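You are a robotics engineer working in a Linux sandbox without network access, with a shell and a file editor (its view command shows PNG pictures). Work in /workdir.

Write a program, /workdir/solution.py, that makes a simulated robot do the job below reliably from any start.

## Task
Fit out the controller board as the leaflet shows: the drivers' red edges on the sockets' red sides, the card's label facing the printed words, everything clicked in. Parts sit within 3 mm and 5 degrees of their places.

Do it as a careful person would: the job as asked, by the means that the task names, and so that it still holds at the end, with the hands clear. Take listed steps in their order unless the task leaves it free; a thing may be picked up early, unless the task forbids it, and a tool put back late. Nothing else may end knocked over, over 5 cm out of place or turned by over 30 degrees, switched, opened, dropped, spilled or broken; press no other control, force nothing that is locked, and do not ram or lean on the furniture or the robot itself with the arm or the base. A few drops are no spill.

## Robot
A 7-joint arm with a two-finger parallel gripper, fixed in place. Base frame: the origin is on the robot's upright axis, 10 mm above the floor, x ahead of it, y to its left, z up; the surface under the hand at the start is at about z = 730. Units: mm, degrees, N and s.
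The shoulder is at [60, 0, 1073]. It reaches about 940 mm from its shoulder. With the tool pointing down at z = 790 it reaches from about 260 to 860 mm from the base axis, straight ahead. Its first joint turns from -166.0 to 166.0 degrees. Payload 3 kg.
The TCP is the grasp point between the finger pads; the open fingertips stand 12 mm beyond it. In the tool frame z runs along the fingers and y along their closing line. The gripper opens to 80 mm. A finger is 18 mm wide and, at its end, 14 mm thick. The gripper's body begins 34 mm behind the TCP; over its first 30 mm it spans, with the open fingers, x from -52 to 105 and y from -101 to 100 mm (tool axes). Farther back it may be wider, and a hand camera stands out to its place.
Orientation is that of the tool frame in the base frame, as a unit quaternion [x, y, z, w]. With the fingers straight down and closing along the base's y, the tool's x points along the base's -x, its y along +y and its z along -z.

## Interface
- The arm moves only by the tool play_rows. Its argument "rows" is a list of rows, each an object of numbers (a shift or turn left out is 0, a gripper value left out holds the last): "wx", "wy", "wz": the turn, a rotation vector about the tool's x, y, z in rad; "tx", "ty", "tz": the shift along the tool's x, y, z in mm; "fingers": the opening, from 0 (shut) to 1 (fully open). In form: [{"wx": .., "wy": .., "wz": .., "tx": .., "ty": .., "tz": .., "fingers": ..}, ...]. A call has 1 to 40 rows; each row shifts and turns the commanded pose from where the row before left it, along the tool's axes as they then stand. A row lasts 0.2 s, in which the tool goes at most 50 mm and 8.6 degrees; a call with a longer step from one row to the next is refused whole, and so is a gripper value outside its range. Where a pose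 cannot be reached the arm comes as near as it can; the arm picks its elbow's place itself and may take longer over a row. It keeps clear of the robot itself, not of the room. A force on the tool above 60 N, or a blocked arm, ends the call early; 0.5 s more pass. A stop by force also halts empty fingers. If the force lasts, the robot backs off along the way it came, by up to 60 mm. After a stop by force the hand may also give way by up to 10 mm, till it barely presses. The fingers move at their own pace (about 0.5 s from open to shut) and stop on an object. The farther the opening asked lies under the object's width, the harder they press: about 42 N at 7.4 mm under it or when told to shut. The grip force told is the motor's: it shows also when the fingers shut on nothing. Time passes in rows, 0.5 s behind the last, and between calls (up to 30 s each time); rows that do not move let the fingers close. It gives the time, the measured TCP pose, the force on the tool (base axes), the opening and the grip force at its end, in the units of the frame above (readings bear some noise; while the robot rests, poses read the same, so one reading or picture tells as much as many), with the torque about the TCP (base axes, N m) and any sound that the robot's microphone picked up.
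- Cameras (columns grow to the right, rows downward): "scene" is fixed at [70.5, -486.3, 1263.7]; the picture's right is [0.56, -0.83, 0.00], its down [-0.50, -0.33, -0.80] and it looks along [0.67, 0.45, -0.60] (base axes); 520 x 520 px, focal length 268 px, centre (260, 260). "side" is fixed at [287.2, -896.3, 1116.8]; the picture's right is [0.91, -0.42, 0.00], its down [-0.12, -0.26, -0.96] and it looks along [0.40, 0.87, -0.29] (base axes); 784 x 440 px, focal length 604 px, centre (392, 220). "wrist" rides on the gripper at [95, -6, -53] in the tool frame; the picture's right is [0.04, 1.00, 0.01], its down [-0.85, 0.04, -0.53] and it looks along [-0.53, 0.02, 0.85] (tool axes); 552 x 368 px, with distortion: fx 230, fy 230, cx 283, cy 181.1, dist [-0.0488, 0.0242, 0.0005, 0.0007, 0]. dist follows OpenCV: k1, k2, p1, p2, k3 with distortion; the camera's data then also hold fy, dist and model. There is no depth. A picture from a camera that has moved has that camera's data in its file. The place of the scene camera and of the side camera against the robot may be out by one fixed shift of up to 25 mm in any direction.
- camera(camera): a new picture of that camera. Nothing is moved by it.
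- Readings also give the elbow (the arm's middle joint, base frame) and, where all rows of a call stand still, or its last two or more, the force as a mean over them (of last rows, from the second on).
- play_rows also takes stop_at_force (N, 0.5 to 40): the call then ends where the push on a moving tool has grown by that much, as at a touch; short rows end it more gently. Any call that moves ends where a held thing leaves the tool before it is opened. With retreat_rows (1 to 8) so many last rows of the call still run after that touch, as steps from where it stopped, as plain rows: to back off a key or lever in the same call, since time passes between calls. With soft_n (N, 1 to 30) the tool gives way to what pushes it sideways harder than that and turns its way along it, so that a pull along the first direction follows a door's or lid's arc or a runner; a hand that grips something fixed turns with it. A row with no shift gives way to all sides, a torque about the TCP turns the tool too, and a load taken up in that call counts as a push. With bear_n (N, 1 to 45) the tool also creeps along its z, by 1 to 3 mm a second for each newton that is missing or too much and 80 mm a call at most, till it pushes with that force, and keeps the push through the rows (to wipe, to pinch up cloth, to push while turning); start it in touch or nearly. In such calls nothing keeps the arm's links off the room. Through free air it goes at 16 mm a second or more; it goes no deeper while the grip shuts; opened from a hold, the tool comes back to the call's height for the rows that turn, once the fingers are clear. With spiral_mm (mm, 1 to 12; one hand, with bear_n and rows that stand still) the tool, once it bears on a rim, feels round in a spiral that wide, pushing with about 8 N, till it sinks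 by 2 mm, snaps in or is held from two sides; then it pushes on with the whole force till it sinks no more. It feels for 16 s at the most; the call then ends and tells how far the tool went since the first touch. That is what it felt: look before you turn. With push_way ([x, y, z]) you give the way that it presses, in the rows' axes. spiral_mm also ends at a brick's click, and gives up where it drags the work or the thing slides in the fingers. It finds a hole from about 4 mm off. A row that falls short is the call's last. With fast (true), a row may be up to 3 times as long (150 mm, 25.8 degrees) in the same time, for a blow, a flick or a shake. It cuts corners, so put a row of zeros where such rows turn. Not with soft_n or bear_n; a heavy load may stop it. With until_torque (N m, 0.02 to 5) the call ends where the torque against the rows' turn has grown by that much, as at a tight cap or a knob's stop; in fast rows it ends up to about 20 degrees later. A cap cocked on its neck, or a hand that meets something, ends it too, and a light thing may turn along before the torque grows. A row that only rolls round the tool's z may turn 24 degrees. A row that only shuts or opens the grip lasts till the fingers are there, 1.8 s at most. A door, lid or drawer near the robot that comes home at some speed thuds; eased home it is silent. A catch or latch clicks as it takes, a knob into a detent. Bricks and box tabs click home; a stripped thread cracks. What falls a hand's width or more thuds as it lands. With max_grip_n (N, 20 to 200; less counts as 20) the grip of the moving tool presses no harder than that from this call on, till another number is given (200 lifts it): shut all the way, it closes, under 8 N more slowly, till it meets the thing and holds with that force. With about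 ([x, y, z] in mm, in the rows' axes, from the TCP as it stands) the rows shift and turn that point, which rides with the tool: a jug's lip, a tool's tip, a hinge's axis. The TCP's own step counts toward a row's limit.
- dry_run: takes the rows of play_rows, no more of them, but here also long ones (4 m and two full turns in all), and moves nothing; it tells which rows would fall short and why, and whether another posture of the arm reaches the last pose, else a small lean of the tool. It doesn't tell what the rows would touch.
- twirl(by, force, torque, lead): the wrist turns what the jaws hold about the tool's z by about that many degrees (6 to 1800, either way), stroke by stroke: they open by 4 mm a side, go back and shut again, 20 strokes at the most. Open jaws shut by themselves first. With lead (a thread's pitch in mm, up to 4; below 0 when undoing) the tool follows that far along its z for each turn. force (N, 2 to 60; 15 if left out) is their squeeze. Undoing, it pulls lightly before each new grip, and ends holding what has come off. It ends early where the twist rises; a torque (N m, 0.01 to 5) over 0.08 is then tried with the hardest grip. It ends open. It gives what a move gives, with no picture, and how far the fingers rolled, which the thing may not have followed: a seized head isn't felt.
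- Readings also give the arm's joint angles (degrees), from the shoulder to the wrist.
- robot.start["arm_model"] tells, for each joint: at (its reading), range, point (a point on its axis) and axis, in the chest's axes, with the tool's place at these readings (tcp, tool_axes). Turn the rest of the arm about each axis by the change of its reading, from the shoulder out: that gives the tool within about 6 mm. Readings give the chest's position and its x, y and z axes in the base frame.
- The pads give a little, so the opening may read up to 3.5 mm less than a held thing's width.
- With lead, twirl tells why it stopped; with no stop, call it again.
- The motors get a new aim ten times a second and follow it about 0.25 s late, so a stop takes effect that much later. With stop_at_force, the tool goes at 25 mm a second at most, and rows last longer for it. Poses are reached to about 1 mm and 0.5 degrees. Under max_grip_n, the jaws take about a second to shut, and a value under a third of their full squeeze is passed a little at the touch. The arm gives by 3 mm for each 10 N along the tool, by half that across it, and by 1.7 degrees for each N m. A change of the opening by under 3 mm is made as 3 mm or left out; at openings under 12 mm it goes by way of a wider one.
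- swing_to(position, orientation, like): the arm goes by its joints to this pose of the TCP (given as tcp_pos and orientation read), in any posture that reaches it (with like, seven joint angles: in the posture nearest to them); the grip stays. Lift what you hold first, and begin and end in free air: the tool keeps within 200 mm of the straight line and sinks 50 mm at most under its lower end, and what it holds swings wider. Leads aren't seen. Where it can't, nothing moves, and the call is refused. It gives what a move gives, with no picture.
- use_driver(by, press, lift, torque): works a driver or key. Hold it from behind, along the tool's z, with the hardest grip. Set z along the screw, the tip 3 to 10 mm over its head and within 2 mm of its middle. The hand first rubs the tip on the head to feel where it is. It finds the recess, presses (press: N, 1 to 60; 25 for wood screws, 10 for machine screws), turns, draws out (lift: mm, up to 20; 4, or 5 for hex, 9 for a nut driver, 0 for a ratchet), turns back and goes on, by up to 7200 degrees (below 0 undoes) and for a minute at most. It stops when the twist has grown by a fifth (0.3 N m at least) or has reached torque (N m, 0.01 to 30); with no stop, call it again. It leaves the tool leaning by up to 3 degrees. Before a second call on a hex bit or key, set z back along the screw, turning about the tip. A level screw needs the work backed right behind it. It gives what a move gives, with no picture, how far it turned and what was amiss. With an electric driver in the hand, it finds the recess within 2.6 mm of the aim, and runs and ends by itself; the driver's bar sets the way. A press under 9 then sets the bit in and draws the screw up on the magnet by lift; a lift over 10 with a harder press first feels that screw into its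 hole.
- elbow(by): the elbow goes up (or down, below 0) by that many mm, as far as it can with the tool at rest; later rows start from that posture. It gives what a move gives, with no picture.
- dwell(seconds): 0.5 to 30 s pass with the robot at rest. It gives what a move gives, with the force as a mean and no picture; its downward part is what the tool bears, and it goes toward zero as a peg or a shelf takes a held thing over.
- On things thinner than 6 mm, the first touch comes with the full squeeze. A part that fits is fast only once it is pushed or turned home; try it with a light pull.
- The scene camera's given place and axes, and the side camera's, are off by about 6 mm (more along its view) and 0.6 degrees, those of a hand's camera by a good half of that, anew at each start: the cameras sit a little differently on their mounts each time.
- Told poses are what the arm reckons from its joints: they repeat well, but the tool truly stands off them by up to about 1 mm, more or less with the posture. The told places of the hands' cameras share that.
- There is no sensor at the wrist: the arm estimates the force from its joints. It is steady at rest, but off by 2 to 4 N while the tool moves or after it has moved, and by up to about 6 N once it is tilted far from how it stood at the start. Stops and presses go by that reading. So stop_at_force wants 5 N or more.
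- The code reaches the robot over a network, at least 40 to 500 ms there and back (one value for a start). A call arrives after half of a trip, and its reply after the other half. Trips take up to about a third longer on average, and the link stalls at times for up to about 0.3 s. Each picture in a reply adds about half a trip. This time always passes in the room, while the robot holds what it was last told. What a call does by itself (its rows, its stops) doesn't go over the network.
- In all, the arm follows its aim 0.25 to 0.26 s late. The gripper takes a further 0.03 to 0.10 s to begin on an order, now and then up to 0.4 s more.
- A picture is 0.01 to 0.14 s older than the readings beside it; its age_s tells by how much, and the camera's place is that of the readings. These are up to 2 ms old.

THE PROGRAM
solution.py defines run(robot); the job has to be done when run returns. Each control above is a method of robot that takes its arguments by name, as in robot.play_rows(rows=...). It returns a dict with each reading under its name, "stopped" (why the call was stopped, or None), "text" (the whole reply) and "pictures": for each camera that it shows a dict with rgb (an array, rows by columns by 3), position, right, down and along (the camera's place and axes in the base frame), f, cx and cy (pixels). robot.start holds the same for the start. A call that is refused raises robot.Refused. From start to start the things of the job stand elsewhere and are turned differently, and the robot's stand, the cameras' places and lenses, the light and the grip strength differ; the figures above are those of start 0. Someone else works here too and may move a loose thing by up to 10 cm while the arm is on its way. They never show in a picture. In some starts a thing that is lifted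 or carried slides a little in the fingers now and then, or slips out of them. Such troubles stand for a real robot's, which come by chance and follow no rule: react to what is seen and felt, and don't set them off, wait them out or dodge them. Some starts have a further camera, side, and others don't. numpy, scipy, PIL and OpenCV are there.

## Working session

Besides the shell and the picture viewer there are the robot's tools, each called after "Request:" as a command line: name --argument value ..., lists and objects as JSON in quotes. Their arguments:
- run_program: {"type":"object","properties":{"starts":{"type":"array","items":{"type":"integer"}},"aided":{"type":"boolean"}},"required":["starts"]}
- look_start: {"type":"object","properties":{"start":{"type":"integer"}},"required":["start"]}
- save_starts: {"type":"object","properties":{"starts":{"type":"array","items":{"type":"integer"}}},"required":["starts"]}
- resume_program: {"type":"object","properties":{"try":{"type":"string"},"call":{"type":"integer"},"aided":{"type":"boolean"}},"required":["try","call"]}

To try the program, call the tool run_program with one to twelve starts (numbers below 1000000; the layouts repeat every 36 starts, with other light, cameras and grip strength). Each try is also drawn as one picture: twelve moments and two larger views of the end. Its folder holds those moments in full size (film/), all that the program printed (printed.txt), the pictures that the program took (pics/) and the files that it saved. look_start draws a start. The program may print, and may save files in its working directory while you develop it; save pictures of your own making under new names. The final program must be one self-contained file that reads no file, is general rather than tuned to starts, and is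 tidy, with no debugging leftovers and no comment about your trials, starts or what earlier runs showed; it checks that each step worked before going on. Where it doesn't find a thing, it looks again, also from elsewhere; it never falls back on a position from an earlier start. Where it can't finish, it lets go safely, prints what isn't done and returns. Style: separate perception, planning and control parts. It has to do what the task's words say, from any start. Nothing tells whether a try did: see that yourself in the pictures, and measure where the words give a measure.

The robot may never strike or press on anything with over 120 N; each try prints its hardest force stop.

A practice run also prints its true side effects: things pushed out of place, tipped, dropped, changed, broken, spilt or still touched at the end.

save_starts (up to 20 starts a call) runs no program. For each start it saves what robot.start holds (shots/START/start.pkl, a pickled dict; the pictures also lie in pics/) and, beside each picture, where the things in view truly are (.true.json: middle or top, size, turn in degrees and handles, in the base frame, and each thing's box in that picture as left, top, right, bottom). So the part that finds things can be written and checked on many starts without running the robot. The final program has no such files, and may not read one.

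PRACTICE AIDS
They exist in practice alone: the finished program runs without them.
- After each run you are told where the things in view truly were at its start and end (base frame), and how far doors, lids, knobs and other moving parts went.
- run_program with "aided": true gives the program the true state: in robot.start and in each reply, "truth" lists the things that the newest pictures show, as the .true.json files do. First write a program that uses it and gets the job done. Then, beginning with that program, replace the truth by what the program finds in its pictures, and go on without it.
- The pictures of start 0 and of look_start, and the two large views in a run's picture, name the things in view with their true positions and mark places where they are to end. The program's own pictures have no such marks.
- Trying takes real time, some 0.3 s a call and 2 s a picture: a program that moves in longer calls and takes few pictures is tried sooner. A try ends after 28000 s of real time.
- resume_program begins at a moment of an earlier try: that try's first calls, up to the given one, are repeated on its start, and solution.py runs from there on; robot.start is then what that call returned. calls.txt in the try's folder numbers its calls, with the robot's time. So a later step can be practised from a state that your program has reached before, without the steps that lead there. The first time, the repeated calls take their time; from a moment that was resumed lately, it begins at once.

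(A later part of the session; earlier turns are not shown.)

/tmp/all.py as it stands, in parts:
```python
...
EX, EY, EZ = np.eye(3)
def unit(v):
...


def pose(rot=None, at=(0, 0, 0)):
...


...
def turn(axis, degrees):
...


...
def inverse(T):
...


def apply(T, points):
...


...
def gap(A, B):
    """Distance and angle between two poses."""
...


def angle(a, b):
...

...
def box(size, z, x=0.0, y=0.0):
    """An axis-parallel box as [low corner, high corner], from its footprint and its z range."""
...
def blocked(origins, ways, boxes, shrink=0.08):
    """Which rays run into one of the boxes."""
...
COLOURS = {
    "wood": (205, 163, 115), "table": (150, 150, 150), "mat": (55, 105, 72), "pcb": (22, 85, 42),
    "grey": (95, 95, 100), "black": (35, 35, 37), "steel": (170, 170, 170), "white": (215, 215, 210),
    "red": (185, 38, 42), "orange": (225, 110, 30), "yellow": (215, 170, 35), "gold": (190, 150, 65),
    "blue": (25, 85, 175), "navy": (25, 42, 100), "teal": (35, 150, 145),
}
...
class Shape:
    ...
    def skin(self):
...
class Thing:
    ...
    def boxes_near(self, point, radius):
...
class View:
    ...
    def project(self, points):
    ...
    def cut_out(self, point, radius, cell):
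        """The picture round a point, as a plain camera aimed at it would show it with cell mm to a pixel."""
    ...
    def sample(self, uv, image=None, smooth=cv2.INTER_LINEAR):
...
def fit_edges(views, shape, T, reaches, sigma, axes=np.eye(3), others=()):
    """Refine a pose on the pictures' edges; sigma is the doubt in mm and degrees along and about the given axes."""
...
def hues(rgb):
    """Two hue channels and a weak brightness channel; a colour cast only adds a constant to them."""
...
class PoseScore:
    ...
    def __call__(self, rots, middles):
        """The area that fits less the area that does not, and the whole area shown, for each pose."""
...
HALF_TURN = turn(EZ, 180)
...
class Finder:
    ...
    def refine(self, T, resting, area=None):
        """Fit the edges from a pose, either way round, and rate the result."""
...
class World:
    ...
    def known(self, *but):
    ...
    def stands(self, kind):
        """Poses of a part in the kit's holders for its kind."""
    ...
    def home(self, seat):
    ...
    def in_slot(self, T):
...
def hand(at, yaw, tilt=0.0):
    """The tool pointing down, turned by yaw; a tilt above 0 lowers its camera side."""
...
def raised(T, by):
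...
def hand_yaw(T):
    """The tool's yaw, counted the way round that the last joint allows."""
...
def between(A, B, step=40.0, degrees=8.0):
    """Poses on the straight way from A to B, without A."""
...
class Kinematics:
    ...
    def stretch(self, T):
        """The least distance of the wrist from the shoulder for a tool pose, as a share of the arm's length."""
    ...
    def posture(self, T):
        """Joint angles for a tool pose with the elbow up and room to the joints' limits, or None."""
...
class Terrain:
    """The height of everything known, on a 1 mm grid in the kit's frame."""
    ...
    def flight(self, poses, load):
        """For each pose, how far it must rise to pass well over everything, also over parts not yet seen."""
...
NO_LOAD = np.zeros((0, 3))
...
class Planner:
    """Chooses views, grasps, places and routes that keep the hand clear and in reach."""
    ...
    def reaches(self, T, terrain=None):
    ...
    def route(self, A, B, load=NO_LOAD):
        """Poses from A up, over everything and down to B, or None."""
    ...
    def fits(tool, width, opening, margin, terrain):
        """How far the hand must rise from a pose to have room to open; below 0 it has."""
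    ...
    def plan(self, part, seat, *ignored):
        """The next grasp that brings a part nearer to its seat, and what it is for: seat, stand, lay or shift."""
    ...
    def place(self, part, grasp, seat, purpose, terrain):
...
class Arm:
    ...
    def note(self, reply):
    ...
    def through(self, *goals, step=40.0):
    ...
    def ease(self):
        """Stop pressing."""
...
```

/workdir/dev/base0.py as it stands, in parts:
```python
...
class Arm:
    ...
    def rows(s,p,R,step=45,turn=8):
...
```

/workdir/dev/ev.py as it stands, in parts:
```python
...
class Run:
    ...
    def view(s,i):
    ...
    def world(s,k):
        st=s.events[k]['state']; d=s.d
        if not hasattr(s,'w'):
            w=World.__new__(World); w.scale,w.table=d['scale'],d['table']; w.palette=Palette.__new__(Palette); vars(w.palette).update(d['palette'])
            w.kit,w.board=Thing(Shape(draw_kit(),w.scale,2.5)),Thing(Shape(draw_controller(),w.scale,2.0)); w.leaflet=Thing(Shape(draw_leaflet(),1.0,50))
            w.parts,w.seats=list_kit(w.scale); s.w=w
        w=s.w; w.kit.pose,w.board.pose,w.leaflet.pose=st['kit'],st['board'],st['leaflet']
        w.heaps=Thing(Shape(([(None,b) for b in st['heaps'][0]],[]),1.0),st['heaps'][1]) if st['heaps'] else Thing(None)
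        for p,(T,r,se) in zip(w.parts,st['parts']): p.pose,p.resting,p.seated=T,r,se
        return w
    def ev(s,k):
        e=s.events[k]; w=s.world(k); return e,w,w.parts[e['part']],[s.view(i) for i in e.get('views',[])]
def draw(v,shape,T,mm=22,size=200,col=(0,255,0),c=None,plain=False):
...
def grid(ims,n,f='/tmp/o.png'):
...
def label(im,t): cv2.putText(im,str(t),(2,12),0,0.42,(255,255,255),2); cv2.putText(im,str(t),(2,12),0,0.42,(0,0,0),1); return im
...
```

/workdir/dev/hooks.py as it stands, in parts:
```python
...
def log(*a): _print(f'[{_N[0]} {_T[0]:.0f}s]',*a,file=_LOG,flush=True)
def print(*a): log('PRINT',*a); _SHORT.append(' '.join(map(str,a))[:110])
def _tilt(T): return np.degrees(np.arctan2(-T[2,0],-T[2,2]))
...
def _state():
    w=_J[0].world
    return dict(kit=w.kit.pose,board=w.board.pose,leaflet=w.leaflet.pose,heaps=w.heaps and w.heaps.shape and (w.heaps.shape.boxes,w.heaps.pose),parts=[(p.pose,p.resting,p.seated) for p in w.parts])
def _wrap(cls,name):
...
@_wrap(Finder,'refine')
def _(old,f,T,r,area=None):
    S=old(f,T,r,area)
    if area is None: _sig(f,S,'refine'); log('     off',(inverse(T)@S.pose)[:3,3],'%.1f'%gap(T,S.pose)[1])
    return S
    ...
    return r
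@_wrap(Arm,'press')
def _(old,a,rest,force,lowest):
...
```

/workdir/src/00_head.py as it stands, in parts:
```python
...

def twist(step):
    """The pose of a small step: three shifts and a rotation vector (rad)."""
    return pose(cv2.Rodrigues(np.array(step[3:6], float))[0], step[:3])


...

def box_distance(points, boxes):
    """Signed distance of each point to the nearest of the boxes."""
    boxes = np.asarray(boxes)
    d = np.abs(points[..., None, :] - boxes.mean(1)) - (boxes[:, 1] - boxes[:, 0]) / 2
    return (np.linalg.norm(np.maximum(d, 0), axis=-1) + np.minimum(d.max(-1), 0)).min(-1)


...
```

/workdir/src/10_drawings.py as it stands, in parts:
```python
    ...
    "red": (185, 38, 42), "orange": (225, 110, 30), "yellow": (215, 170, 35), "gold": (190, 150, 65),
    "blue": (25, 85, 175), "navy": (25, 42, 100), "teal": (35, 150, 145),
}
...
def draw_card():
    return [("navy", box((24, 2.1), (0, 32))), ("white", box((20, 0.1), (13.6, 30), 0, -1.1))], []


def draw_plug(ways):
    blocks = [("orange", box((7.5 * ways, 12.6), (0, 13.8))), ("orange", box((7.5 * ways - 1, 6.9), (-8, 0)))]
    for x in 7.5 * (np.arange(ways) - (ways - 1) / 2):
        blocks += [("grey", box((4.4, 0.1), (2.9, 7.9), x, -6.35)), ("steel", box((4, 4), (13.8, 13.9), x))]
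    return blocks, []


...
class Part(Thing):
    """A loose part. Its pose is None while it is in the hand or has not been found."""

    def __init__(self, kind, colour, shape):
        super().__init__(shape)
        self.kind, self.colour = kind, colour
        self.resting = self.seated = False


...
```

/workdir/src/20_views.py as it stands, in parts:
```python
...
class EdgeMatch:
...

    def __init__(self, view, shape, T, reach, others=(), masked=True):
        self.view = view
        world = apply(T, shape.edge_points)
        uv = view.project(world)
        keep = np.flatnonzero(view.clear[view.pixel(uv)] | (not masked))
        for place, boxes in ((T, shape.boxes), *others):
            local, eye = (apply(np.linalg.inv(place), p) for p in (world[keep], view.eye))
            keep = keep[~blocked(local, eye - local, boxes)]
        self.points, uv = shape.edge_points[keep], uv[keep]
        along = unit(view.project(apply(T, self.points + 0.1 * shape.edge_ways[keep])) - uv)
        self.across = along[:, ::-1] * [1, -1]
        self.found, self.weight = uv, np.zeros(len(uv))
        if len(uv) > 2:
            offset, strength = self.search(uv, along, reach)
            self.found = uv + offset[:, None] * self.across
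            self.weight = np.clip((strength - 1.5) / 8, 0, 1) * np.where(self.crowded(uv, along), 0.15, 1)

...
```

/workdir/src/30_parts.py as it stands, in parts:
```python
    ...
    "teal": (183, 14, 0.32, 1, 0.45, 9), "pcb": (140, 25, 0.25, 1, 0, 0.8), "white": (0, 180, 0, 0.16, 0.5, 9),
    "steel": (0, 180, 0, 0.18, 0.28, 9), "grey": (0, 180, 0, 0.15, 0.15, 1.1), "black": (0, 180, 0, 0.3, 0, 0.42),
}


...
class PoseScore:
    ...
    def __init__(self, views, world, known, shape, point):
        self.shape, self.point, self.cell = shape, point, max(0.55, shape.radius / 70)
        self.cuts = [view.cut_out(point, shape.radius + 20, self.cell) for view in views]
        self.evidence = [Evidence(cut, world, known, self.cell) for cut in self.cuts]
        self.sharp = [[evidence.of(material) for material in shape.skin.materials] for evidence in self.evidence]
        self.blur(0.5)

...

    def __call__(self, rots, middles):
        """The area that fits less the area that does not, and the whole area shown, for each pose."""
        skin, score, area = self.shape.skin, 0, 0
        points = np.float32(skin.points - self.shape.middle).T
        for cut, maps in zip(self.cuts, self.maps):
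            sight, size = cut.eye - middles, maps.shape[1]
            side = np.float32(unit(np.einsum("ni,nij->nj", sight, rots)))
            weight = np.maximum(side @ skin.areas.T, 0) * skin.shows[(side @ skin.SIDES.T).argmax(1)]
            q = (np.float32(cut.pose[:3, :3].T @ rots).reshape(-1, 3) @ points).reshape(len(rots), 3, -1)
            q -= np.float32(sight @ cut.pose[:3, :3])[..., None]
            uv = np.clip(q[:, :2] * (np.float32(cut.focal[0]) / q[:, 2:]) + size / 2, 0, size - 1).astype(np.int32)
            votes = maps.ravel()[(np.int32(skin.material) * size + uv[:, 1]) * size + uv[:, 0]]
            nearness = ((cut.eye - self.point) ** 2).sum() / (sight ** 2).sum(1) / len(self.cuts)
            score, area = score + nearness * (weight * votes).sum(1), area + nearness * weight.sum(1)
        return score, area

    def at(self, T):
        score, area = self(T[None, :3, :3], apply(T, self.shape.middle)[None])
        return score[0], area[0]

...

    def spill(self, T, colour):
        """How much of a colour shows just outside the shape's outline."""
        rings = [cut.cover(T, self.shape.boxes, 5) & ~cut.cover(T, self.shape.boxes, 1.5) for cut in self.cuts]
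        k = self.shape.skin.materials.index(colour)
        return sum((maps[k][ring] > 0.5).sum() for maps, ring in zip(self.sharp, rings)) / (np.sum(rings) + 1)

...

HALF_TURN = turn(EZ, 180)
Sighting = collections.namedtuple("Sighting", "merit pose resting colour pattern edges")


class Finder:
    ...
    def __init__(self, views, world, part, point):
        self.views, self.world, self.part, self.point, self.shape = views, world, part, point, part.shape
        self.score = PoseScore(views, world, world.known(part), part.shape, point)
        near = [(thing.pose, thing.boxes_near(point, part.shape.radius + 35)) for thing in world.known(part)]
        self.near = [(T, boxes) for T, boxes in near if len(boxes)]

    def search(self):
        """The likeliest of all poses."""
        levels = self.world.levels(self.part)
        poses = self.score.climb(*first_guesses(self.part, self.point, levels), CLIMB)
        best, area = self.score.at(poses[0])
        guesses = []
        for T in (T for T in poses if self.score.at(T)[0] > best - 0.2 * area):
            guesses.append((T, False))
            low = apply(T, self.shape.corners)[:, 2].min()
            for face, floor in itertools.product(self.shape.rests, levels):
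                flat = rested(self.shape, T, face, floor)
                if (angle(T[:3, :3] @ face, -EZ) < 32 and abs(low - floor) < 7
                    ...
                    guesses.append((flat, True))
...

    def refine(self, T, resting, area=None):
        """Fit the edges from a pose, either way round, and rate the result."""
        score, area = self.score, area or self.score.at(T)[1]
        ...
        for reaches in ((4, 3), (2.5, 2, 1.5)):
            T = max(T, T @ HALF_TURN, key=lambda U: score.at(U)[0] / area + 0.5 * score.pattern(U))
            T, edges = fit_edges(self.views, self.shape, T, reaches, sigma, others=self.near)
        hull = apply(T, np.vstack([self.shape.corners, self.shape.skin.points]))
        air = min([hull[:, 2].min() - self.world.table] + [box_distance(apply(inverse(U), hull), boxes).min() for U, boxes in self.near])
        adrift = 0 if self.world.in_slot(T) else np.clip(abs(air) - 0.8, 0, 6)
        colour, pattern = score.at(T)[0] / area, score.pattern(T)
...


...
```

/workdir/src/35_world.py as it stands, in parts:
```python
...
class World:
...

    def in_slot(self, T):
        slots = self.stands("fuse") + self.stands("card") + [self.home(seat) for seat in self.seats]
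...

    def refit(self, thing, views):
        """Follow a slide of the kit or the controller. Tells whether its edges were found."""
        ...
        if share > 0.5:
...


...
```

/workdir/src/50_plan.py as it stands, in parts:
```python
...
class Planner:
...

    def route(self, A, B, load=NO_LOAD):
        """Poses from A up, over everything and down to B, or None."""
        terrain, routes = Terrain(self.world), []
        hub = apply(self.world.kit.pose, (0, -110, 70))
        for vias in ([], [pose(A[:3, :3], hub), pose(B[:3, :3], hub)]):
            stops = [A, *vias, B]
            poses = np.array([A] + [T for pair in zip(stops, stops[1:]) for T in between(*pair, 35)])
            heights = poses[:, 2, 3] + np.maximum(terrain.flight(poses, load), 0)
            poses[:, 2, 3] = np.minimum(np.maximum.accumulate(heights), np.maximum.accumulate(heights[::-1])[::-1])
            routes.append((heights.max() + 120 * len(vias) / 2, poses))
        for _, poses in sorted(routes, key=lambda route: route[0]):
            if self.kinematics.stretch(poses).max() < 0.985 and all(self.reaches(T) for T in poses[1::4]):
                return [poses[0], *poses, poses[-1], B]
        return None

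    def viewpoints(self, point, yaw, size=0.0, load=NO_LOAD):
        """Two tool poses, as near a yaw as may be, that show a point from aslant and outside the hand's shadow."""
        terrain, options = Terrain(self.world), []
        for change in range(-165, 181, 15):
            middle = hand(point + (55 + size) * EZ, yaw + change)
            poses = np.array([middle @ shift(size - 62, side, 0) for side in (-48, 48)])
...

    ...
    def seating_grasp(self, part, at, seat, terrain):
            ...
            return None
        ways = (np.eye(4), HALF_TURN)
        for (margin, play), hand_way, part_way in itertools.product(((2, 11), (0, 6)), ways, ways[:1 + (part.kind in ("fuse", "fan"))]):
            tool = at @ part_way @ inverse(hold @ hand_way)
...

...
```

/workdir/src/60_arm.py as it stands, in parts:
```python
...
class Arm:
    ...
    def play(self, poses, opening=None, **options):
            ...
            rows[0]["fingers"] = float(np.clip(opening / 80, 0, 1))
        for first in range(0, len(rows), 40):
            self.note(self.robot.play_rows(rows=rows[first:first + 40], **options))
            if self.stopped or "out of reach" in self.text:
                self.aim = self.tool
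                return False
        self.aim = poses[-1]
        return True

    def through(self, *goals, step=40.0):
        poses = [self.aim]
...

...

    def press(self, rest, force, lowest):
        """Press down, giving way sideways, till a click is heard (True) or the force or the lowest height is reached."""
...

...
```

View /tmp/o.png

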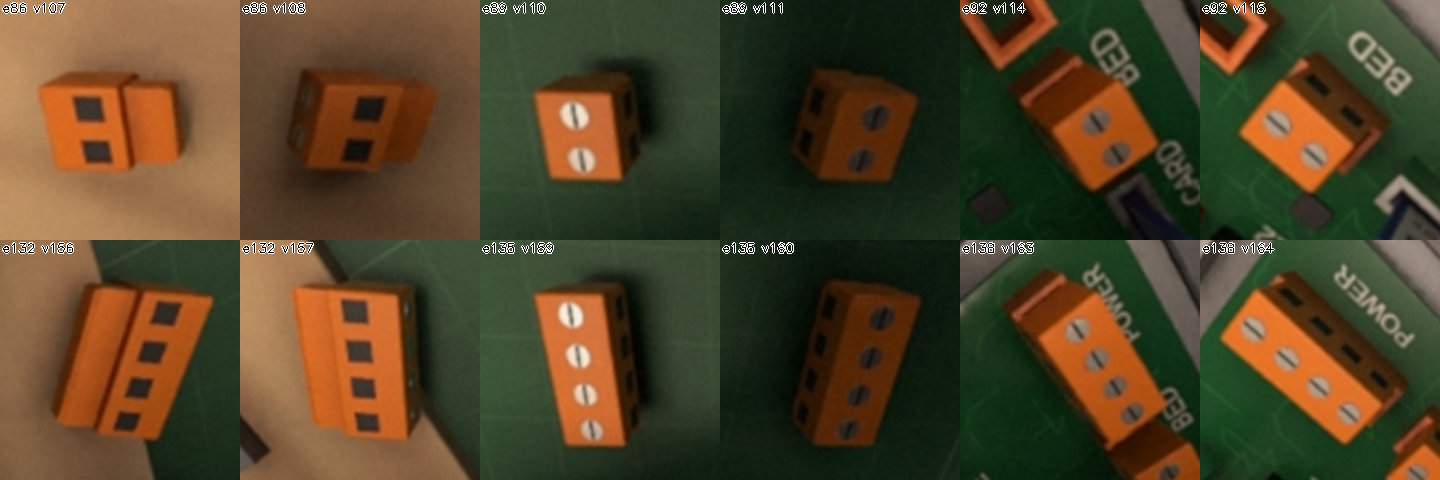

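```bash
cd /workdir && cat > dev/lg <<'EOF'
#!/bin/bash
# usage: lg RUN [from] [to]
sed -e 's/play_rows \["stopped in row \([0-9]*\): the force on the tool changed.*line,[^]]*\]/touch r\1/' -e 's/"stopped in row [0-9]*: the force on the tool changed.*line,[^]]*\]/touch]/' -e 's/TRUE off/T/' -e 's/  */ /g' /workdir/runs/$1/log.txt | cut -c1-${W:-170} | sed -n "${2:-1},${3:-\$}p"
EOF
chmod +x dev/lg; dev/lg 022_start16; tail -5 runs/022_start16/calls.txt | cut -c1-300
```

```text
[14 26s] SEARCH ['driver', 'driver', 'driver', 'driver', 'driver', 'fuser', 'fusey', 'card', 'plug2', 'plug4', 'fan']
[27 60s] refit board [6, 2] True [-0. 0.] 0.03
[27 60s] search fan ev 0 v [7, 3, 12, 8] at [-203.8 85.8 16.3] tilt 0 m 1.85 c 0.68 p 0.77 e 0.68 rest T [ 0.2 -0.6 0.1] tilt 0
[27 60s] search driver ev 1 v [12, 7, 3, 6] at [-233.6 -9.2 6.7] tilt 104 m 1.46 c 0.41 p 0.58 e 0.66 rest T [-0.6 -0.3 -0.6] tilt 104
[27 60s] search driver ev 2 v [12, 7, 6, 11] at [-334.2 -11.4 -2.1] tilt 104 m 1.55 c 0.52 p 0.71 e 0.57 rest T [-1. -0.7 -0.4] tilt 104
[27 60s] search driver ev 3 v [12, 1, 7, 8] at [-215.3 -90.8 3. ] tilt 65 m 1.27 c 0.40 p 0.57 e 0.61 free T [-0.8 -1.5 -1.3] tilt 67
[27 60s] search driver ev 4 v [6, 7, 1, 5] at [-132.2 41.2 6.5] tilt 104 m 1.32 c 0.28 p 0.60 e 0.64 rest T [-1.1 -1.6 -0.8] tilt 104
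[27 60s] search driver ev 5 v [2, 10, 6] at [ 4.9 -261.5 41.7] tilt 140 m -0.19 c -0.10 p 0.14 e 0.47 free T [-179.8 -215.1 37.4] tilt 67
[27 60s] search driver ev 6 v [11, 6, 10] at [ -31.7 -262.2 41.5] tilt 142 m 0.13 c -0.00 p 0.27 e 0.55 free T [-179. -178.4 37.2] tilt 67
[27 60s] search driver ev 7 v [7, 3, 12, 8] at [-201. 132.3 3.4] tilt 148 m 1.23 c 0.27 p 0.53 e 0.70 free T [-0.4 -1.2 0.1] tilt 147
[27 60s] search plug4 ev 8 v [6, 2, 5, 4] at [ -7. 107.9 5.8] tilt 90 m 0.90 c 0.50 p 0.01 e 0.52 rest T [ 1.8 -0.1 -0.4] tilt 90
[27 60s] search plug4 ev 9 v [9, 4, 8, 0] at [215.4 100.6 5.6] tilt 90 m 1.41 c 0.66 p -0.00 e 0.70 rest T [ 0.1 -0.2 -0.6] tilt 90
[27 60s] search plug2 ev 10 v [6, 2, 5, 4] at [ -6.6 106.3 6.1] tilt 90 m 1.83 c 0.75 p 0.24 e 0.86 rest T [ 0.2 -0.5 -0.2] tilt 90
[27 60s] search card ev 11 v [6, 10] at [ -27.3 -257.6 38.5] tilt 82 m 0.46 c 0.60 p -0.00 e 0.47 free T [-180.6 282. 22.2] tilt 0
[27 60s] search card ev 12 v [10, 11, 0] at [248.5 -66.2 15.4] tilt 0 m 0.85 c -0.01 p -0.00 e 0.76 rest T [ 0.2 -0.9 -0.9] tilt 0
[27 60s] search card ev 13 v [10, 6] at [ 195.9 -299.5 19.3] tilt 104 m -0.06 c -0.23 p 0.06 e 0.57 free T [-231. 60.5 3.1] tilt 0
[27 60s] search card ev 14 v [10, 6] at [ 200.8 -324.7 10.7] tilt 131 m 0.19 c -0.09 p 0.25 e 0.46 free T [-256.3 56.5 -5.5] tilt 0
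[27 60s] search card ev 15 v [10, 6] at [ 184. -277.5 25.7] tilt 141 m 0.13 c -0.18 p 0.39 e 0.54 free T [-208.5 71.5 9.4] tilt 0
[31 75s] search card ev 16 v [13, 14] at [248.8 -67.1 15.3] tilt 0 m 1.34 c 0.35 p -0.00 e 0.89 rest T [-0.7 -1.1 -0.9] tilt 0
[31 75s] search fuser ev 17 v [9, 10, 3, 0] at [301.7 11.2 -6.3] tilt 88 m 1.72 c 0.67 p 0.54 e 0.68 rest T [ 0.6 -0.9 -0.6] tilt 88
[31 75s] search fusey ev 18 v [9, 8, 1, 0] at [258.5 83.9 2.5] tilt 88 m 1.54 c 0.45 p 0.45 e 0.77 rest T [ 0.8 -1.6 0.2] tilt 88
[31 75s] FIT driver 1
[35 83s] search driver ev 19 v [15, 16] at [-215.6 -89.6 4.2] tilt 67 m 1.49 c 0.45 p 0.70 e 0.69 free T [ 0.4 -1.3 -0.1] tilt 67
[39 90s] search driver ev 20 v [15, 16, 17, 18] at [-215.8 -89.5 3.9] tilt 67 m 1.51 c 0.48 p 0.67 e 0.69 free T [ 0.5 -1. -0.3] tilt 67
[39 90s] plan driver ev 21 stand tilt -42 yaw -10 m 0.58 bite 1.16 w 8.6 open 27.8 0.2s
[45 102s] lower -0.1 xy [ 0.3 -0.2] tilt -42 F [-2. -1. -0.4]
[46 103s] grip 7.2
[49 106s] hold driver ev 22 v [19] d [ 1.4 0. -1.3] rot -3.7 c 0.36 e 0.76 [ 2. -1. -5.] T [-0. -1.3 -0.4] tilt 67
[55 116s] lower 0.5 xy [0. 0.1] tilt 25 F [0.3 0.3 2.5]
[61 125s] search driver ev 23 v [20, 21] at [ 40.4 -200.4 2.5] tilt 0 m 1.57 c 0.56 p 0.67 e 0.57 rest T [-0.1 -0.8 -0.7] tilt 0
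[61 125s] plan driver ev 24 seat tilt -0 yaw -1 m 1.00 bite 1.00 w 13.3 open 24.3 0.0s
[65 132s] lower -0.3 xy [-0.4 0.6] tilt -0 F [0.6 0.7 1.2]
[66 133s] grip 12.2
[71 140s] refit board [22, 23] True [0. 0.1] -0.19
[71 140s] hold driver ev 25 v [22, 23] d [-1.3 -0. 1. ] rot 1.9 c 0.37 e 0.99 [-1. 1. 0.] T [-0.1 -0.9 -0.3] tilt 0
[75 148s] touch r11 F [0.4, 1.1, 3.1] w 12.2 q3 -5.3
[75 148s] lower 2.3 xy [ 0.4 -0.1] tilt -0 F [0.4 1.1 3.1]
[77 151s] play_rows ['heard: snap'] F [-0.9, 1.2, 7.6] w 12.2 q3 -5.3
[77 151s] press 21 True h 0.2 F [0.8 2.1 6.8]
[84 160s] refit board [24, 25] True [0.6 0. ] 0.17
[84 160s] refine driver ev 26 v [24, 25] at [-45.3 22.9 23.7] tilt 2 m 1.50 c 0.47 p 0.74 e 0.67 free T [ 0.4 -1.7 0.4] tilt 0
[84 160s] off [ 0. -0.1 1.3] 2.0
[84 160s] FIT driver 2
[88 165s] search driver ev 27 v [26, 27] at [-132.2 41.6 6.6] tilt 104 m 1.61 c 0.44 p 0.70 e 0.72 rest T [-0.7 -1.5 -0.6] tilt 104
[88 165s] plan driver ev 28 stand tilt 37 yaw 180 m 0.40 bite 0.39 w 19.4 open 32.5 0.2s
[94 177s] lower 0.5 xy [-0.2 -0.1] tilt 37 F [-0.1 1.8 1.8]
[95 178s] grip 18.2
[98 180s] hold driver ev 29 v [28] d [ 0.8 0.1 -1.1] rot -3.2 c 0.49 e 0.76 [ 1. -2. -5.] T [-0.4 -1.6 -0.3] tilt 104
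[98 180s] PRINT driver 2: there is no route for the hand
[101 184s] hold driver ev 30 v [29] d [-0.7 0.4 -0.4] rot -4.1 c 0.46 e 0.77 [-1. -1. -5.] T [-0.1 -1.1 -0.9] tilt 104
[101 184s] PRINT Stopped: there is no route for the hand
[101 184s] PRINT Not done: driver 2, driver 3, driver 4, driver 5, the red fuse, the yellow fuse, the card, the two-way plug, the four-way plug, the fan
97 180.4 s play_rows
98 180.6 s camera
99 182.2 s play_rows
100 184.0 s play_rows
101 184.1 s camera
```

View /workdir/runs/022_start16/film.png

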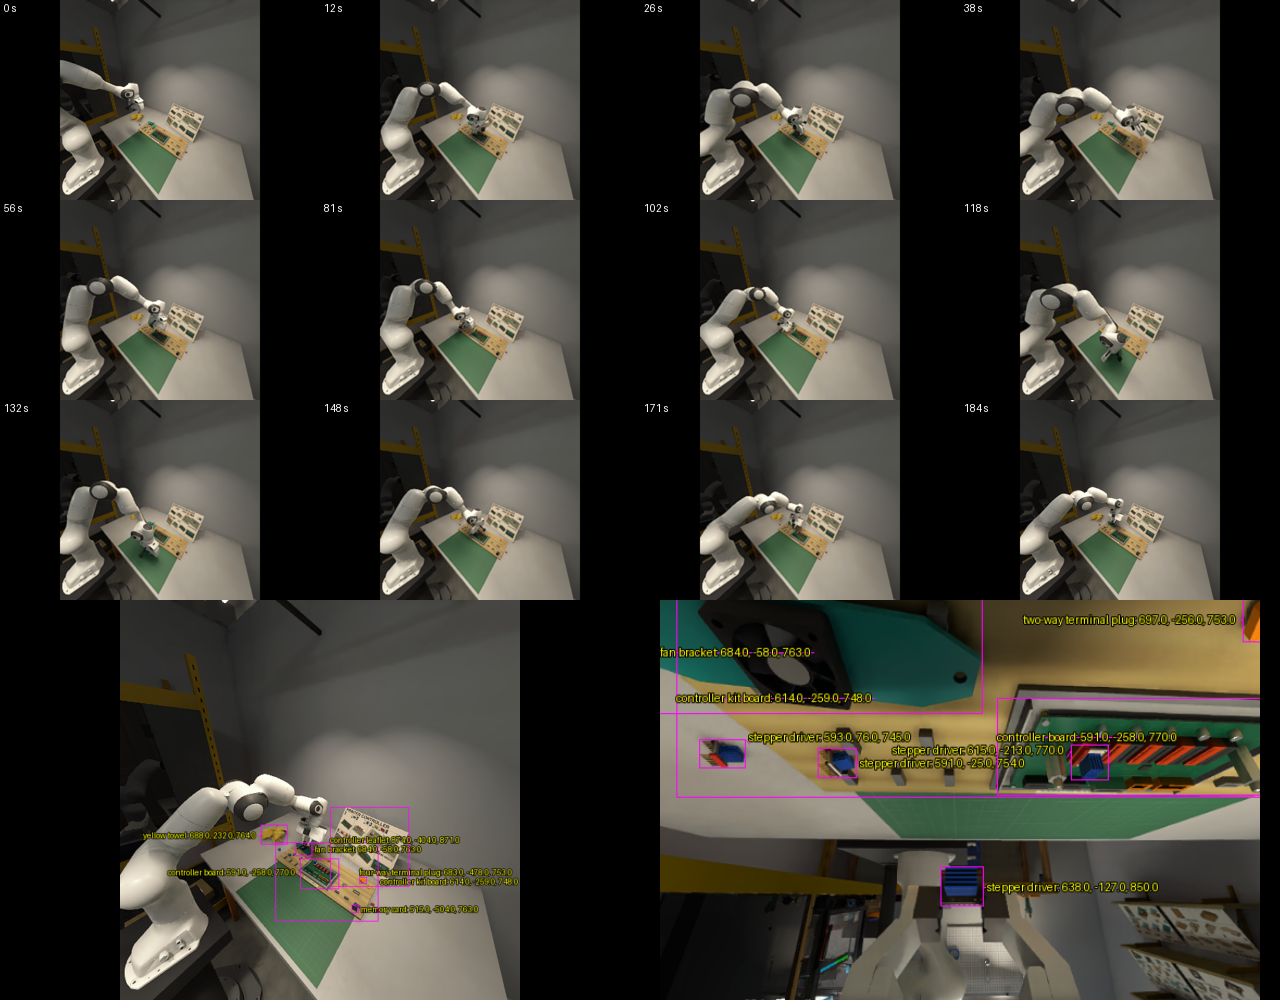

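```bash
cd /workdir/dev && cat > /tmp/t.py <<'EOF'
from ev import *
r=Run('022_start16'); e,w,part,vs=r.ev(28)
K=Kinematics(r.d['start']); P=Planner(K,w); print(K.limits.T)
g,why=P.plan(part,w.seats[e['seat']]); part.pose=None
pl=P.place(part,g,w.seats[1],why,Terrain(w))
A=r.view(28).tool; B=raised(pl.tool,14); load=apply(g.hold,part.shape.skin.points[::5])
tilt=lambda T:np.degrees(np.arctan2(-T[2,0],-T[2,2]))
for T in (g.tool,raised(g.tool,60),A,B): print(T[:3,3],hand_yaw(T),tilt(T),K.posture(T))
terrain=Terrain(w); hub=apply(w.kit.pose,(0,-110,70))
for vias in ([], [pose(A[:3, :3], hub), pose(B[:3, :3], hub)]):
    stops = [A, *vias, B]
    poses = np.array([A] + [T for pair in zip(stops, stops[1:]) for T in between(*pair, 35)])
    heights = poses[:, 2, 3] + np.maximum(terrain.flight(poses, load), 0)
    poses[:, 2, 3] = np.minimum(np.maximum.accumulate(heights), np.maximum.accumulate(heights[::-1])[::-1])
    print()
    for T in poses[1::4]: print(T[:3,3],'%.0f %.0f'%(hand_yaw(T),tilt(T)),K.posture(T),P.reaches(T))
EOF
PYTHONPATH=. OMP_NUM_THREADS=1 python /tmp/t.py
```

```text
Traceback (most recent call last):
  File "/tmp/t.py", line 1, in <module>
    from ev import *
  File "/workdir/dev/ev.py", line 1, in <module>
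    from lib import *
  File "/workdir/dev/lib.py", line 5, in <module>
    exec(compile(_src,'/tmp/all.py','exec'))
    ~~~~^^^^^^^^^^^^^^^^^^^^^^^^^^^^^^^^^^^^
  File "/tmp/all.py", line 11, in <module>
    import cv2
ModuleNotFoundError: No module named 'cv2'
```

```bash
cd /workdir/dev && cat > py <<'EOF'
#!/bin/bash
PYTHONPATH=$PYTHONPATH:/workdir/dev OMP_NUM_THREADS=1 OPENBLAS_NUM_THREADS=1 exec python "$@"
EOF
chmod +x py; ./py /tmp/t.py
```

```text
[[-164.  -99. -164.    6. -164.  -33. -209.]
 [ 164.   99.  164.  174.  164.  179.  119.]]
[ 639.15 -128.55  767.  ] 179.9019841331313 37.0 [ -10.15   55.29   -0.4    77.46   -5.93   83.82 -187.8 ]
[ 639.15 -128.55  827.  ] 179.9019841331313 37.0 [ -10.12   48.9    -0.36   79.45   -5.94   88.2  -188.2 ]
[ 639.3 -128.7  813.7] 179.56470692661978 37.088161510866435 [ -10.25   50.38   -0.35   78.9    -5.65   87.4  -188.07]
[ 389.88 -278.04  766.92] 87.83190357320461 -51.9890573225874 [ -22.15   24.89   -5.52  144.83 -107.07   46.08  -11.73]

[ 623.71 -138.03  816.68] 174 32 [ -12.54   43.68   -0.2    89.97   -3.18   77.74 -185.07] True
[ 561.36 -175.37  810.57] 151 9 [ -19.81   26.16    0.22  123.81    2.48   39.16 -172.6 ] True
[ 499.   -212.7   810.21] 128 -13 [ -18.93   19.24   -9.46  144.77  -26.58    4.83 -129.27] True
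[ 436.64 -250.03  807.11] 105 -35 [ -26.99   16.6    -6.06  143.7  -108.76   22.51  -32.48] True

[ 612.89 -149.74  816.75] 180 37 [ -12.35   46.04   -0.41   86.44   -6.95   84.04 -189.37] True
[ 507.23 -233.88  816.72] 180 37 [ -22.19   34.51   -0.79  107.74  -13.34   73.13 -194.66] True
[ 480.82 -254.91  816.72] 162 20 [ -29.7    24.93   -0.34  123.38   -5.07   51.77 -188.61] True
[ 480.82 -254.91  816.72] 139 -2 [ -31.14   18.39   -0.06  139.81   -0.47   19.92 -170.23] True
[ 480.82 -254.91  816.72] 117 -24 [ 10.35  26.25 -45.38 144.21 -51.91  -6.19 -92.49] True
[ 480.82 -254.91  816.72] 94 -46 [-18.97  20.11  -4.46 138.38 -93.97  39.03 -30.21] True
[ 412.61 -272.25  803.2 ] 88 -52 [ -21.71   19.29   -4.13  145.19 -100.57   46.07  -19.22] True
```

```bash
cd /workdir/dev && cat > /tmp/t.py <<'EOF'
from ev import *
r=Run('022_start0'); ims=[]
for plain in (True,False):
  for k in (82,84,85):
    e,w,part,vs=r.ev(k)
    for v in vs:
        T=v.tool@e['pose'] if e['what']=='hold' else e['pose']
        ims.append(label(draw(v,part.shape,T,26,240,plain=plain),f'e{k} v{v.i}'))
grid(ims,6)
EOF
./py /tmp/t.py; grep -m2 -r "commanded pose now" /workdir/runs/0[01]*/printed.txt | cut -c1-700 | head -3
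```

```text
/workdir/runs/005_start0/printed.txt:go [ 420 -140  725] err [-0.3  0.7 18.1] [0.24 0.08 0.32] stopped in row 1: the force on the tool changed by as much as was asked; the commanded pose now lies on the row's line, as far along as the tool got [0.8, 0.3, 0.6] [-17.5, 23.3, -1.0, 154.2, 12.2, 2.7, 59.1] []
/workdir/runs/005_start0/printed.txt:stopped in row 1: the force on the tool changed by as much as was asked; the commanded pose now lies on the row's line, as far along as the tool got
```

View /tmp/o.png

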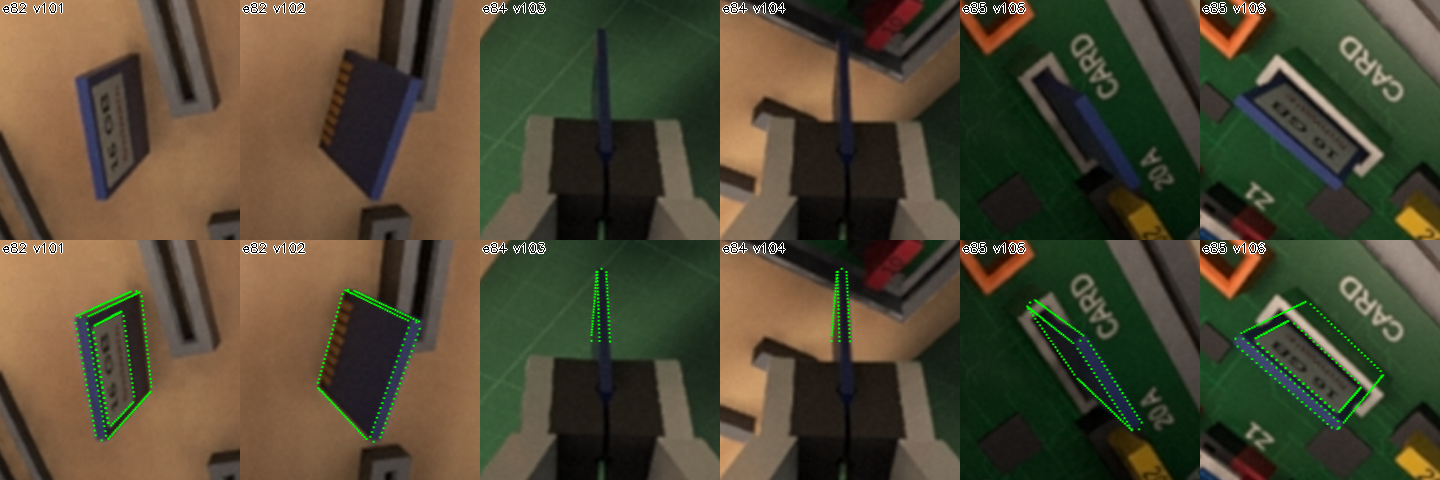

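```bash
cd /workdir/dev && cat > /tmp/t.py <<'EOF'
from ev import *
r=Run('022_start0'); ims=[]
def face(k,i,y,half,z0,z1):
    e,w,part,vs=r.ev(k); v=vs[i]
    X,Z=np.meshgrid(np.arange(-20,20,.1),np.arange(z1,z1-40,-.1))
    im=np.uint8(np.clip(1.6*v.sample(v.project(apply(e['pose'],np.stack([X,0*X+y,Z],-1))))[:,:,::-1],0,255)).copy()
    for z in range(-5,36,5): cv2.line(im,(0,int((z1-z)*10)),(25,int((z1-z)*10)),(0,255,255)); cv2.putText(im,str(z),(26,int((z1-z)*10)+4),0,.4,(0,255,255))
    for x in range(-15,16,5): cv2.line(im,(200+10*x,0),(200+10*x,15),(0,255,255))
    ims.append(im)
face(82,0,-1.05,12,0,36); face(82,1,1.05,12,0,36); face(132,0,-6.3,15,0,24)
grid(ims,3)
EOF
./py /tmp/t.py
```

```text
(no output)
```

View /tmp/o.png

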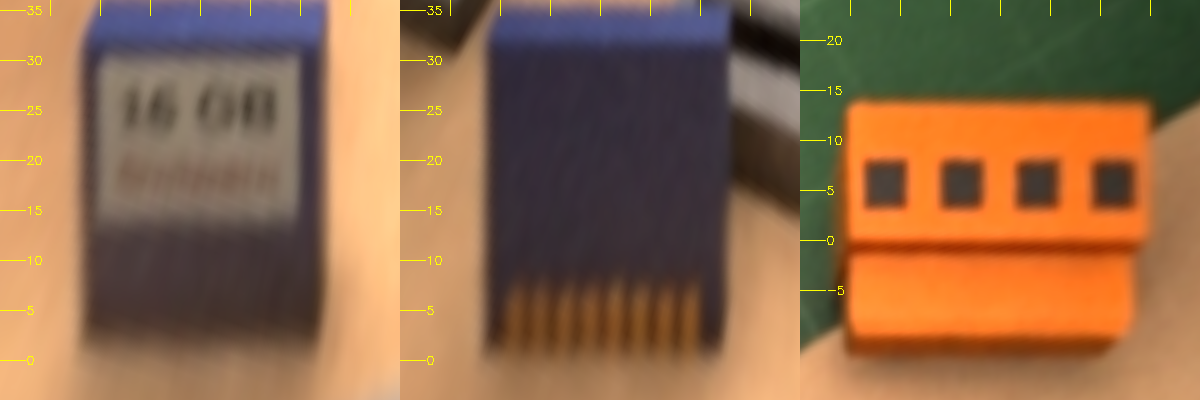

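```bash
cd /workdir/dev && ./py truths.py | grep -o "C([^)]*)" | tr '\n' ' '; echo; ./py truths.py | grep -o "F([^)]*)" | tr '\n' ' '; echo;  ./py truths.py | grep -o "[24RY]([^)]*)" | sed 's/(.*|/ /' | sort | uniq -c | tr '\n' ' ' | tr -s ' '
```

```text
C(247,-28,16|0) C(231,-34,14|0) C(245,-56,15|0) C(231,-49,15|0) C(264,-65,15|0) C(247,-66,15|0) C(258,-52,14|0) C(248,-68,15|0) C(231,-44,15|0) C(249,-66,15|0) C(265,-60,16|0) C(266,-48,16|0) C(264,-57,16|0) C(237,-51,15|0) C(233,-53,16|0) C(264,-48,15|0) C(261,-53,15|0) C(256,-64,14|0) C(248,-62,14|0) C(250,-31,15|0) C(255,-64,15|0) 
F(-214,92,14|6) F(-189,81,15|0) F(-191,79,16|0) F(-191,81,16|0) F(-195,82,16|0) F(-195,83,16|0) F(-185,77,15|0) F(-203,86,15|0) F(-195,80,16|0) F(-188,78,16|0) F(-199,83,17|0) F(-204,73,17|0) F(-196,73,17|0) F(-211,71,16|0) F(-192,82,17|0) F(-211,69,16|0) F(-187,79,16|0) F(-201,95,15|0) F(-176,88,15|0) F(-185,78,16|0) F(-204,70,15|1) 
 21 2 90) 21 4 90) 1 R 118) 1 R 119) 1 R 87) 18 R 88) 21 Y 88) 
```

```bash
cd /workdir && cat > /tmp/ed.py <<'EOF'
import sys
def sub(f,a,b,n=1):
    f='/workdir/'+f if '/' in f else __import__('glob').glob(f'/workdir/src/{f}*.py')[0]
    s=open(f).read(); assert s.count(a)>=1 and (n==0 or s.count(a)==n),(f,a[:60],s.count(a)); open(f,'w').write(s.replace(a,b))
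def cut(f,a,z,b):
    """replace from a up to (not including) z"""
    f='/workdir/'+f if '/' in f else __import__('glob').glob(f'/workdir/src/{f}*.py')[0]
    s=open(f).read(); assert s.count(a)==1,(f,a,s.count(a)); i=s.index(a); j=s.index(z,i+1) if z else len(s); open(f,'w').write(s[:i]+b+s[j:])
EOF
cp /tmp/ed.py dev/ed.py; cat > /tmp/e.py <<'EOF'
from ed import *
sub('10','''    "blue": (25, 85, 175), "navy": (25, 42, 100), "teal": (35, 150, 145),''','''    "blue": (25, 85, 175), "navy": (25, 42, 100), "teal": (35, 150, 145), "label": (190, 190, 190),''')
sub('10','''    return [("navy", box((24, 2.1), (0, 32))), ("white", box((20, 0.1), (13.6, 30), 0, -1.1))], []''',
'''    return [("navy", box((24, 2.1), (0, 32))), ("label", box((20, 0.1), (13.6, 30), 0, -1.1)),
            ("gold", box((19, 0.1), (0.5, 7), 0, 1.1))], []''')
sub('10','''        blocks += [("grey", box((4.4, 0.1), (2.9, 7.9), x, -6.35)), ("steel", box((4, 4), (13.8, 13.9), x))]''',
'''        blocks += [("grey", box((4.4, 0.1), (2.9, 7.9), x, y)) for y in (-6.35, 6.35)]
        blocks += [("steel", box((4, 4), (13.8, 13.9), x))]''')
sub('10','''        self.resting = self.seated = False
''','''        self.ways = (np.eye(4), HALF_TURN) if kind in ("fuse", "plug", "fan") else (np.eye(4),)
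        self.resting = self.seated = False
''')
sub('10','''"""A loose part. Its pose is None while it is in the hand or has not been found."""''','''"""A loose part, with the ways round in which it fits. Its pose is None while it is held or has not been found."""''')
sub('00','''def twist(step):''','''HALF_TURN = turn(EZ, 180)


def twist(step):''')
sub('30','''HALF_TURN = turn(EZ, 180)
''','')
sub('30','''"black": (0, 180, 0, 0.3, 0, 0.42),
''','''"black": (0, 180, 0, 0.3, 0, 0.42),
    "label": (0, 180, 0, 0.2, 0.3, 9),
''')
sub('30','''    def __call__(self, rots, middles):''','''    def __call__(self, rots, middles, unhidden=itertools.repeat(True)):''')
sub('30','''        for cut, maps in zip(self.cuts, self.maps):
            sight, size''','''        for cut, maps, free in zip(self.cuts, self.maps, unhidden):
            sight, size''')
sub('30','''skin.shows[(side @ skin.SIDES.T).argmax(1)]
''','''skin.shows[(side @ skin.SIDES.T).argmax(1)] * free
''')
cut('30','''    def at(self, T):''','''    def spill''','''    def unhidden(self, T):
        """For each view, the patches of the skin that no known thing hides."""
        points = apply(T, self.shape.skin.points)
        return [~hidden(points, cut.eye, self.near, 1.2) for cut in self.cuts]

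    def at(self, T):
        score, area = self(T[None, :3, :3], apply(T, self.shape.middle)[None], self.unhidden(T))
        return score[0], max(area[0], 30)

    def pattern(self, T):
        """How alike the pattern of colours on the shape's skin is to the drawing's, from -1 to 1."""
        skin, sums = self.shape.skin, np.zeros(3)
        drawn = hues([COLOURS[material] for material in skin.materials])[skin.material] * [1, 1, 4]
        for cut, free in zip(self.cuts, self.unhidden(T)):
            side, pixel = unit(apply(inverse(T), cut.eye) - self.shape.middle), cut.pixel(cut.project(apply(T, skin.points)))
            weight = np.maximum(skin.areas @ side, 0) * skin.shows[(skin.SIDES @ side).argmax()] * cut.clear[pixel] * free + 1e-9
            a, b = (tones - np.average(tones, 0, weight) for tones in (drawn, hues(cut.rgb[pixel]) * [1, 1, 4]))
            sums += [weight @ product.sum(1) for product in (a * b, a * a + 0.01, b * b + 0.01)]
        return sums[0] / np.sqrt(sums[1] * sums[2])

''')
sub('30','''        self.cuts = [view.cut_out(point, shape.radius + 20, self.cell) for view in views]
''','''        near = [(thing.pose, thing.boxes_near(point, shape.radius + 35)) for thing in known]
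        self.near = [(T, boxes) for T, boxes in near if len(boxes)]
        self.cuts = [view.cut_out(point, shape.radius + 20, self.cell) for view in views]
''')
sub('30','''        near = [(thing.pose, thing.boxes_near(point, part.shape.radius + 35)) for thing in world.known(part)]
        self.near = [(T, boxes) for T, boxes in near if len(boxes)]
''','')
sub('30','''        best, area = self.score.at(poses[0])
        guesses = []
''','''        best, area = self.score.at(poses[0])
        guesses = [(T, True) for T in self.world.slots(self.part) if np.linalg.norm(apply(T, self.shape.middle) - self.point) < 15]
''')
sub('30','''    def refine(self, T, resting, area=None):
        """Fit the edges from a pose, either way round, and rate the result."""''','''    def refine(self, T, resting, area=None, loyalty=0.0):
        """Fit the edges from a pose and rate the result. The other way round is taken if it fits better by loyalty."""''')
sub('30','''            T = max(T, T @ HALF_TURN, key=lambda U: score.at(U)[0] / area + 0.5 * score.pattern(U))
            T, edges = fit_edges(self.views, self.shape, T, reaches, sigma, others=self.near)''','''            if len(self.part.ways) == 1:
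                T = max(T, T @ HALF_TURN, key=lambda U: score.at(U)[0] / area + 0.5 * score.pattern(U) + loyalty * (U is T))
            T, edges = fit_edges(self.views, self.shape, T, reaches, sigma, others=score.near)''')
sub('30','''for U, boxes in self.near])
        adrift = 0 if self.world.in_slot(T) else np.clip(abs(air) - 0.8, 0, 6)''','''for U, boxes in score.near])
        slotted = angle(T[:3, 2], EZ) < 20 and any(gap(T, slot)[0] < 7 for slot in self.world.slots(self.part))
        adrift = -3 if slotted else np.clip(abs(air) - 0.8, 0, 6)''')
cut('35','''    def in_slot(self, T):''','''    def refit''','''    def slots(self, part):
        """Poses of a part in the holders and the free seats that take it."""
        return self.stands(part.kind) + [self.home(seat) for seat in self.seats if seat.shape is part.shape and not seat.part]

''')
sub('00','''def box_distance(''','''def hidden(points, eye, things, shrink=0.08):
    """Which points are hidden from an eye by things, each given as its pose and its boxes."""
    hit = np.zeros(len(points), bool)
    for T, boxes in things:
        local, seer = (apply(np.linalg.inv(T), p) for p in (points, eye))
        hit |= blocked(local, seer - local, boxes, shrink)
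    return hit


def box_distance(''')
sub('20','''        for place, boxes in ((T, shape.boxes), *others):
            local, eye = (apply(np.linalg.inv(place), p) for p in (world[keep], view.eye))
            keep = keep[~blocked(local, eye - local, boxes)]
''','''        keep = keep[~hidden(world[keep], view.eye, ((T, shape.boxes), *others))]
''')
sub('20','''reach, others=(), masked=True):''','''reach, others=()):''')
sub('20','''view.clear[view.pixel(uv)] | (not masked))''','''view.clear[view.pixel(uv)])''')
# routes
cut('50','''    def route(self''','''    def viewpoints''','''    def route(self, A, B, load=NO_LOAD):
        """Poses from A up, over everything and down to B, or None."""
        terrain, routes = Terrain(self.world), []
        hub = apply(self.world.kit.pose, (0, -90, 70))
        detours = ([], [pose(A[:3, :3], hub), pose(B[:3, :3], hub)], [hand(hub, hand_yaw(A)), hand(hub, hand_yaw(B))])
        for vias in detours:
            stops = [A, *vias, B]
            poses = np.array([A] + [T for pair in zip(stops, stops[1:]) for T in between(*pair, 35)])
            heights = poses[:, 2, 3] + np.maximum(terrain.flight(poses, load), 0)
            poses[:, 2, 3] = np.minimum(np.maximum.accumulate(heights), np.maximum.accumulate(heights[::-1])[::-1])
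            if self.kinematics.stretch(poses).max() < 0.985:
                routes.append((heights.max() + 60 * len(vias), poses))
        best, fewest = None, 3
        for _, poses in sorted(routes, key=lambda route: route[0]):
            doubts = sum(not self.reaches(T) for T in poses[1::4]) if fewest else 0
            if doubts < fewest:
                best, fewest = [poses[0], *poses, poses[-1], B], doubts
        return best

''')
sub('50','''        ways = (np.eye(4), HALF_TURN)
        for (margin, play), hand_way, part_way in itertools.product(((2, 11), (0, 6)), ways, ways[:1 + (part.kind in ("fuse", "fan"))]):''',
'''        for (margin, play), hand_way, part_way in itertools.product(((2, 11), (0, 6)), (np.eye(4), HALF_TURN), part.ways):''')
# arm
cut('60','''        for first in range(0, len(rows), 40):''','''    def through''','''        for first in range(0, len(rows), 40):
            self.note(self.robot.play_rows(rows=rows[first:first + 40], **options))
            self.aim = poses[first:first + 40][-1]
            if self.stopped or "out of reach" in self.text and np.greater(gap(self.aim, self.tool), 2).any():
                self.aim = self.tool
                return False
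        return True

''')
sub('60','''    def press(self, rest''','''    def creep(self, goal):
        """Go the last bit down to a pose, and don't lean on what is met. Gives how far above the pose the tool then is."""
        for T in self.through(goal, step=3.1):
            if not self.play(self.through(T, step=1.1)) or self.tool[2, 3] - T[2, 3] > 1.3:
                self.ease()
                break
        return self.tool[2, 3] - goal[2, 3]

    def press(self, rest''')
sub('dev/hooks.py','''def _(old,f,T,r,area=None):
    S=old(f,T,r,area)''','''def _(old,f,T,r,area=None,**k):
    S=old(f,T,r,area,**k)''')
sub('dev/hooks.py','''@_wrap(Arm,'press')''','''@_wrap(Arm,'creep')
def _(old,a,goal):
    r=old(a,goal); log('    creep %.1f'%r,'xy',(a.tool-goal)[:2,3],'tilt %.0f'%_tilt(goal),'F',a.force); return r
@_wrap(Arm,'press')''')
sub('dev/hooks.py','''parts=[(p.pose,p.resting,p.seated) for p in w.parts])''','''parts=[(p.pose,p.resting,p.seated) for p in w.parts],seats=[s.part and w.parts.index(s.part) for s in w.seats])''')
sub('dev/ev.py','''        return w
''','''        for se,i in zip(w.seats,st.get('seats',[None]*11)): se.part=None if i is None else w.parts[i]
        return w
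''')
EOF
dev/py /tmp/e.py
```

```text
(no output)
```

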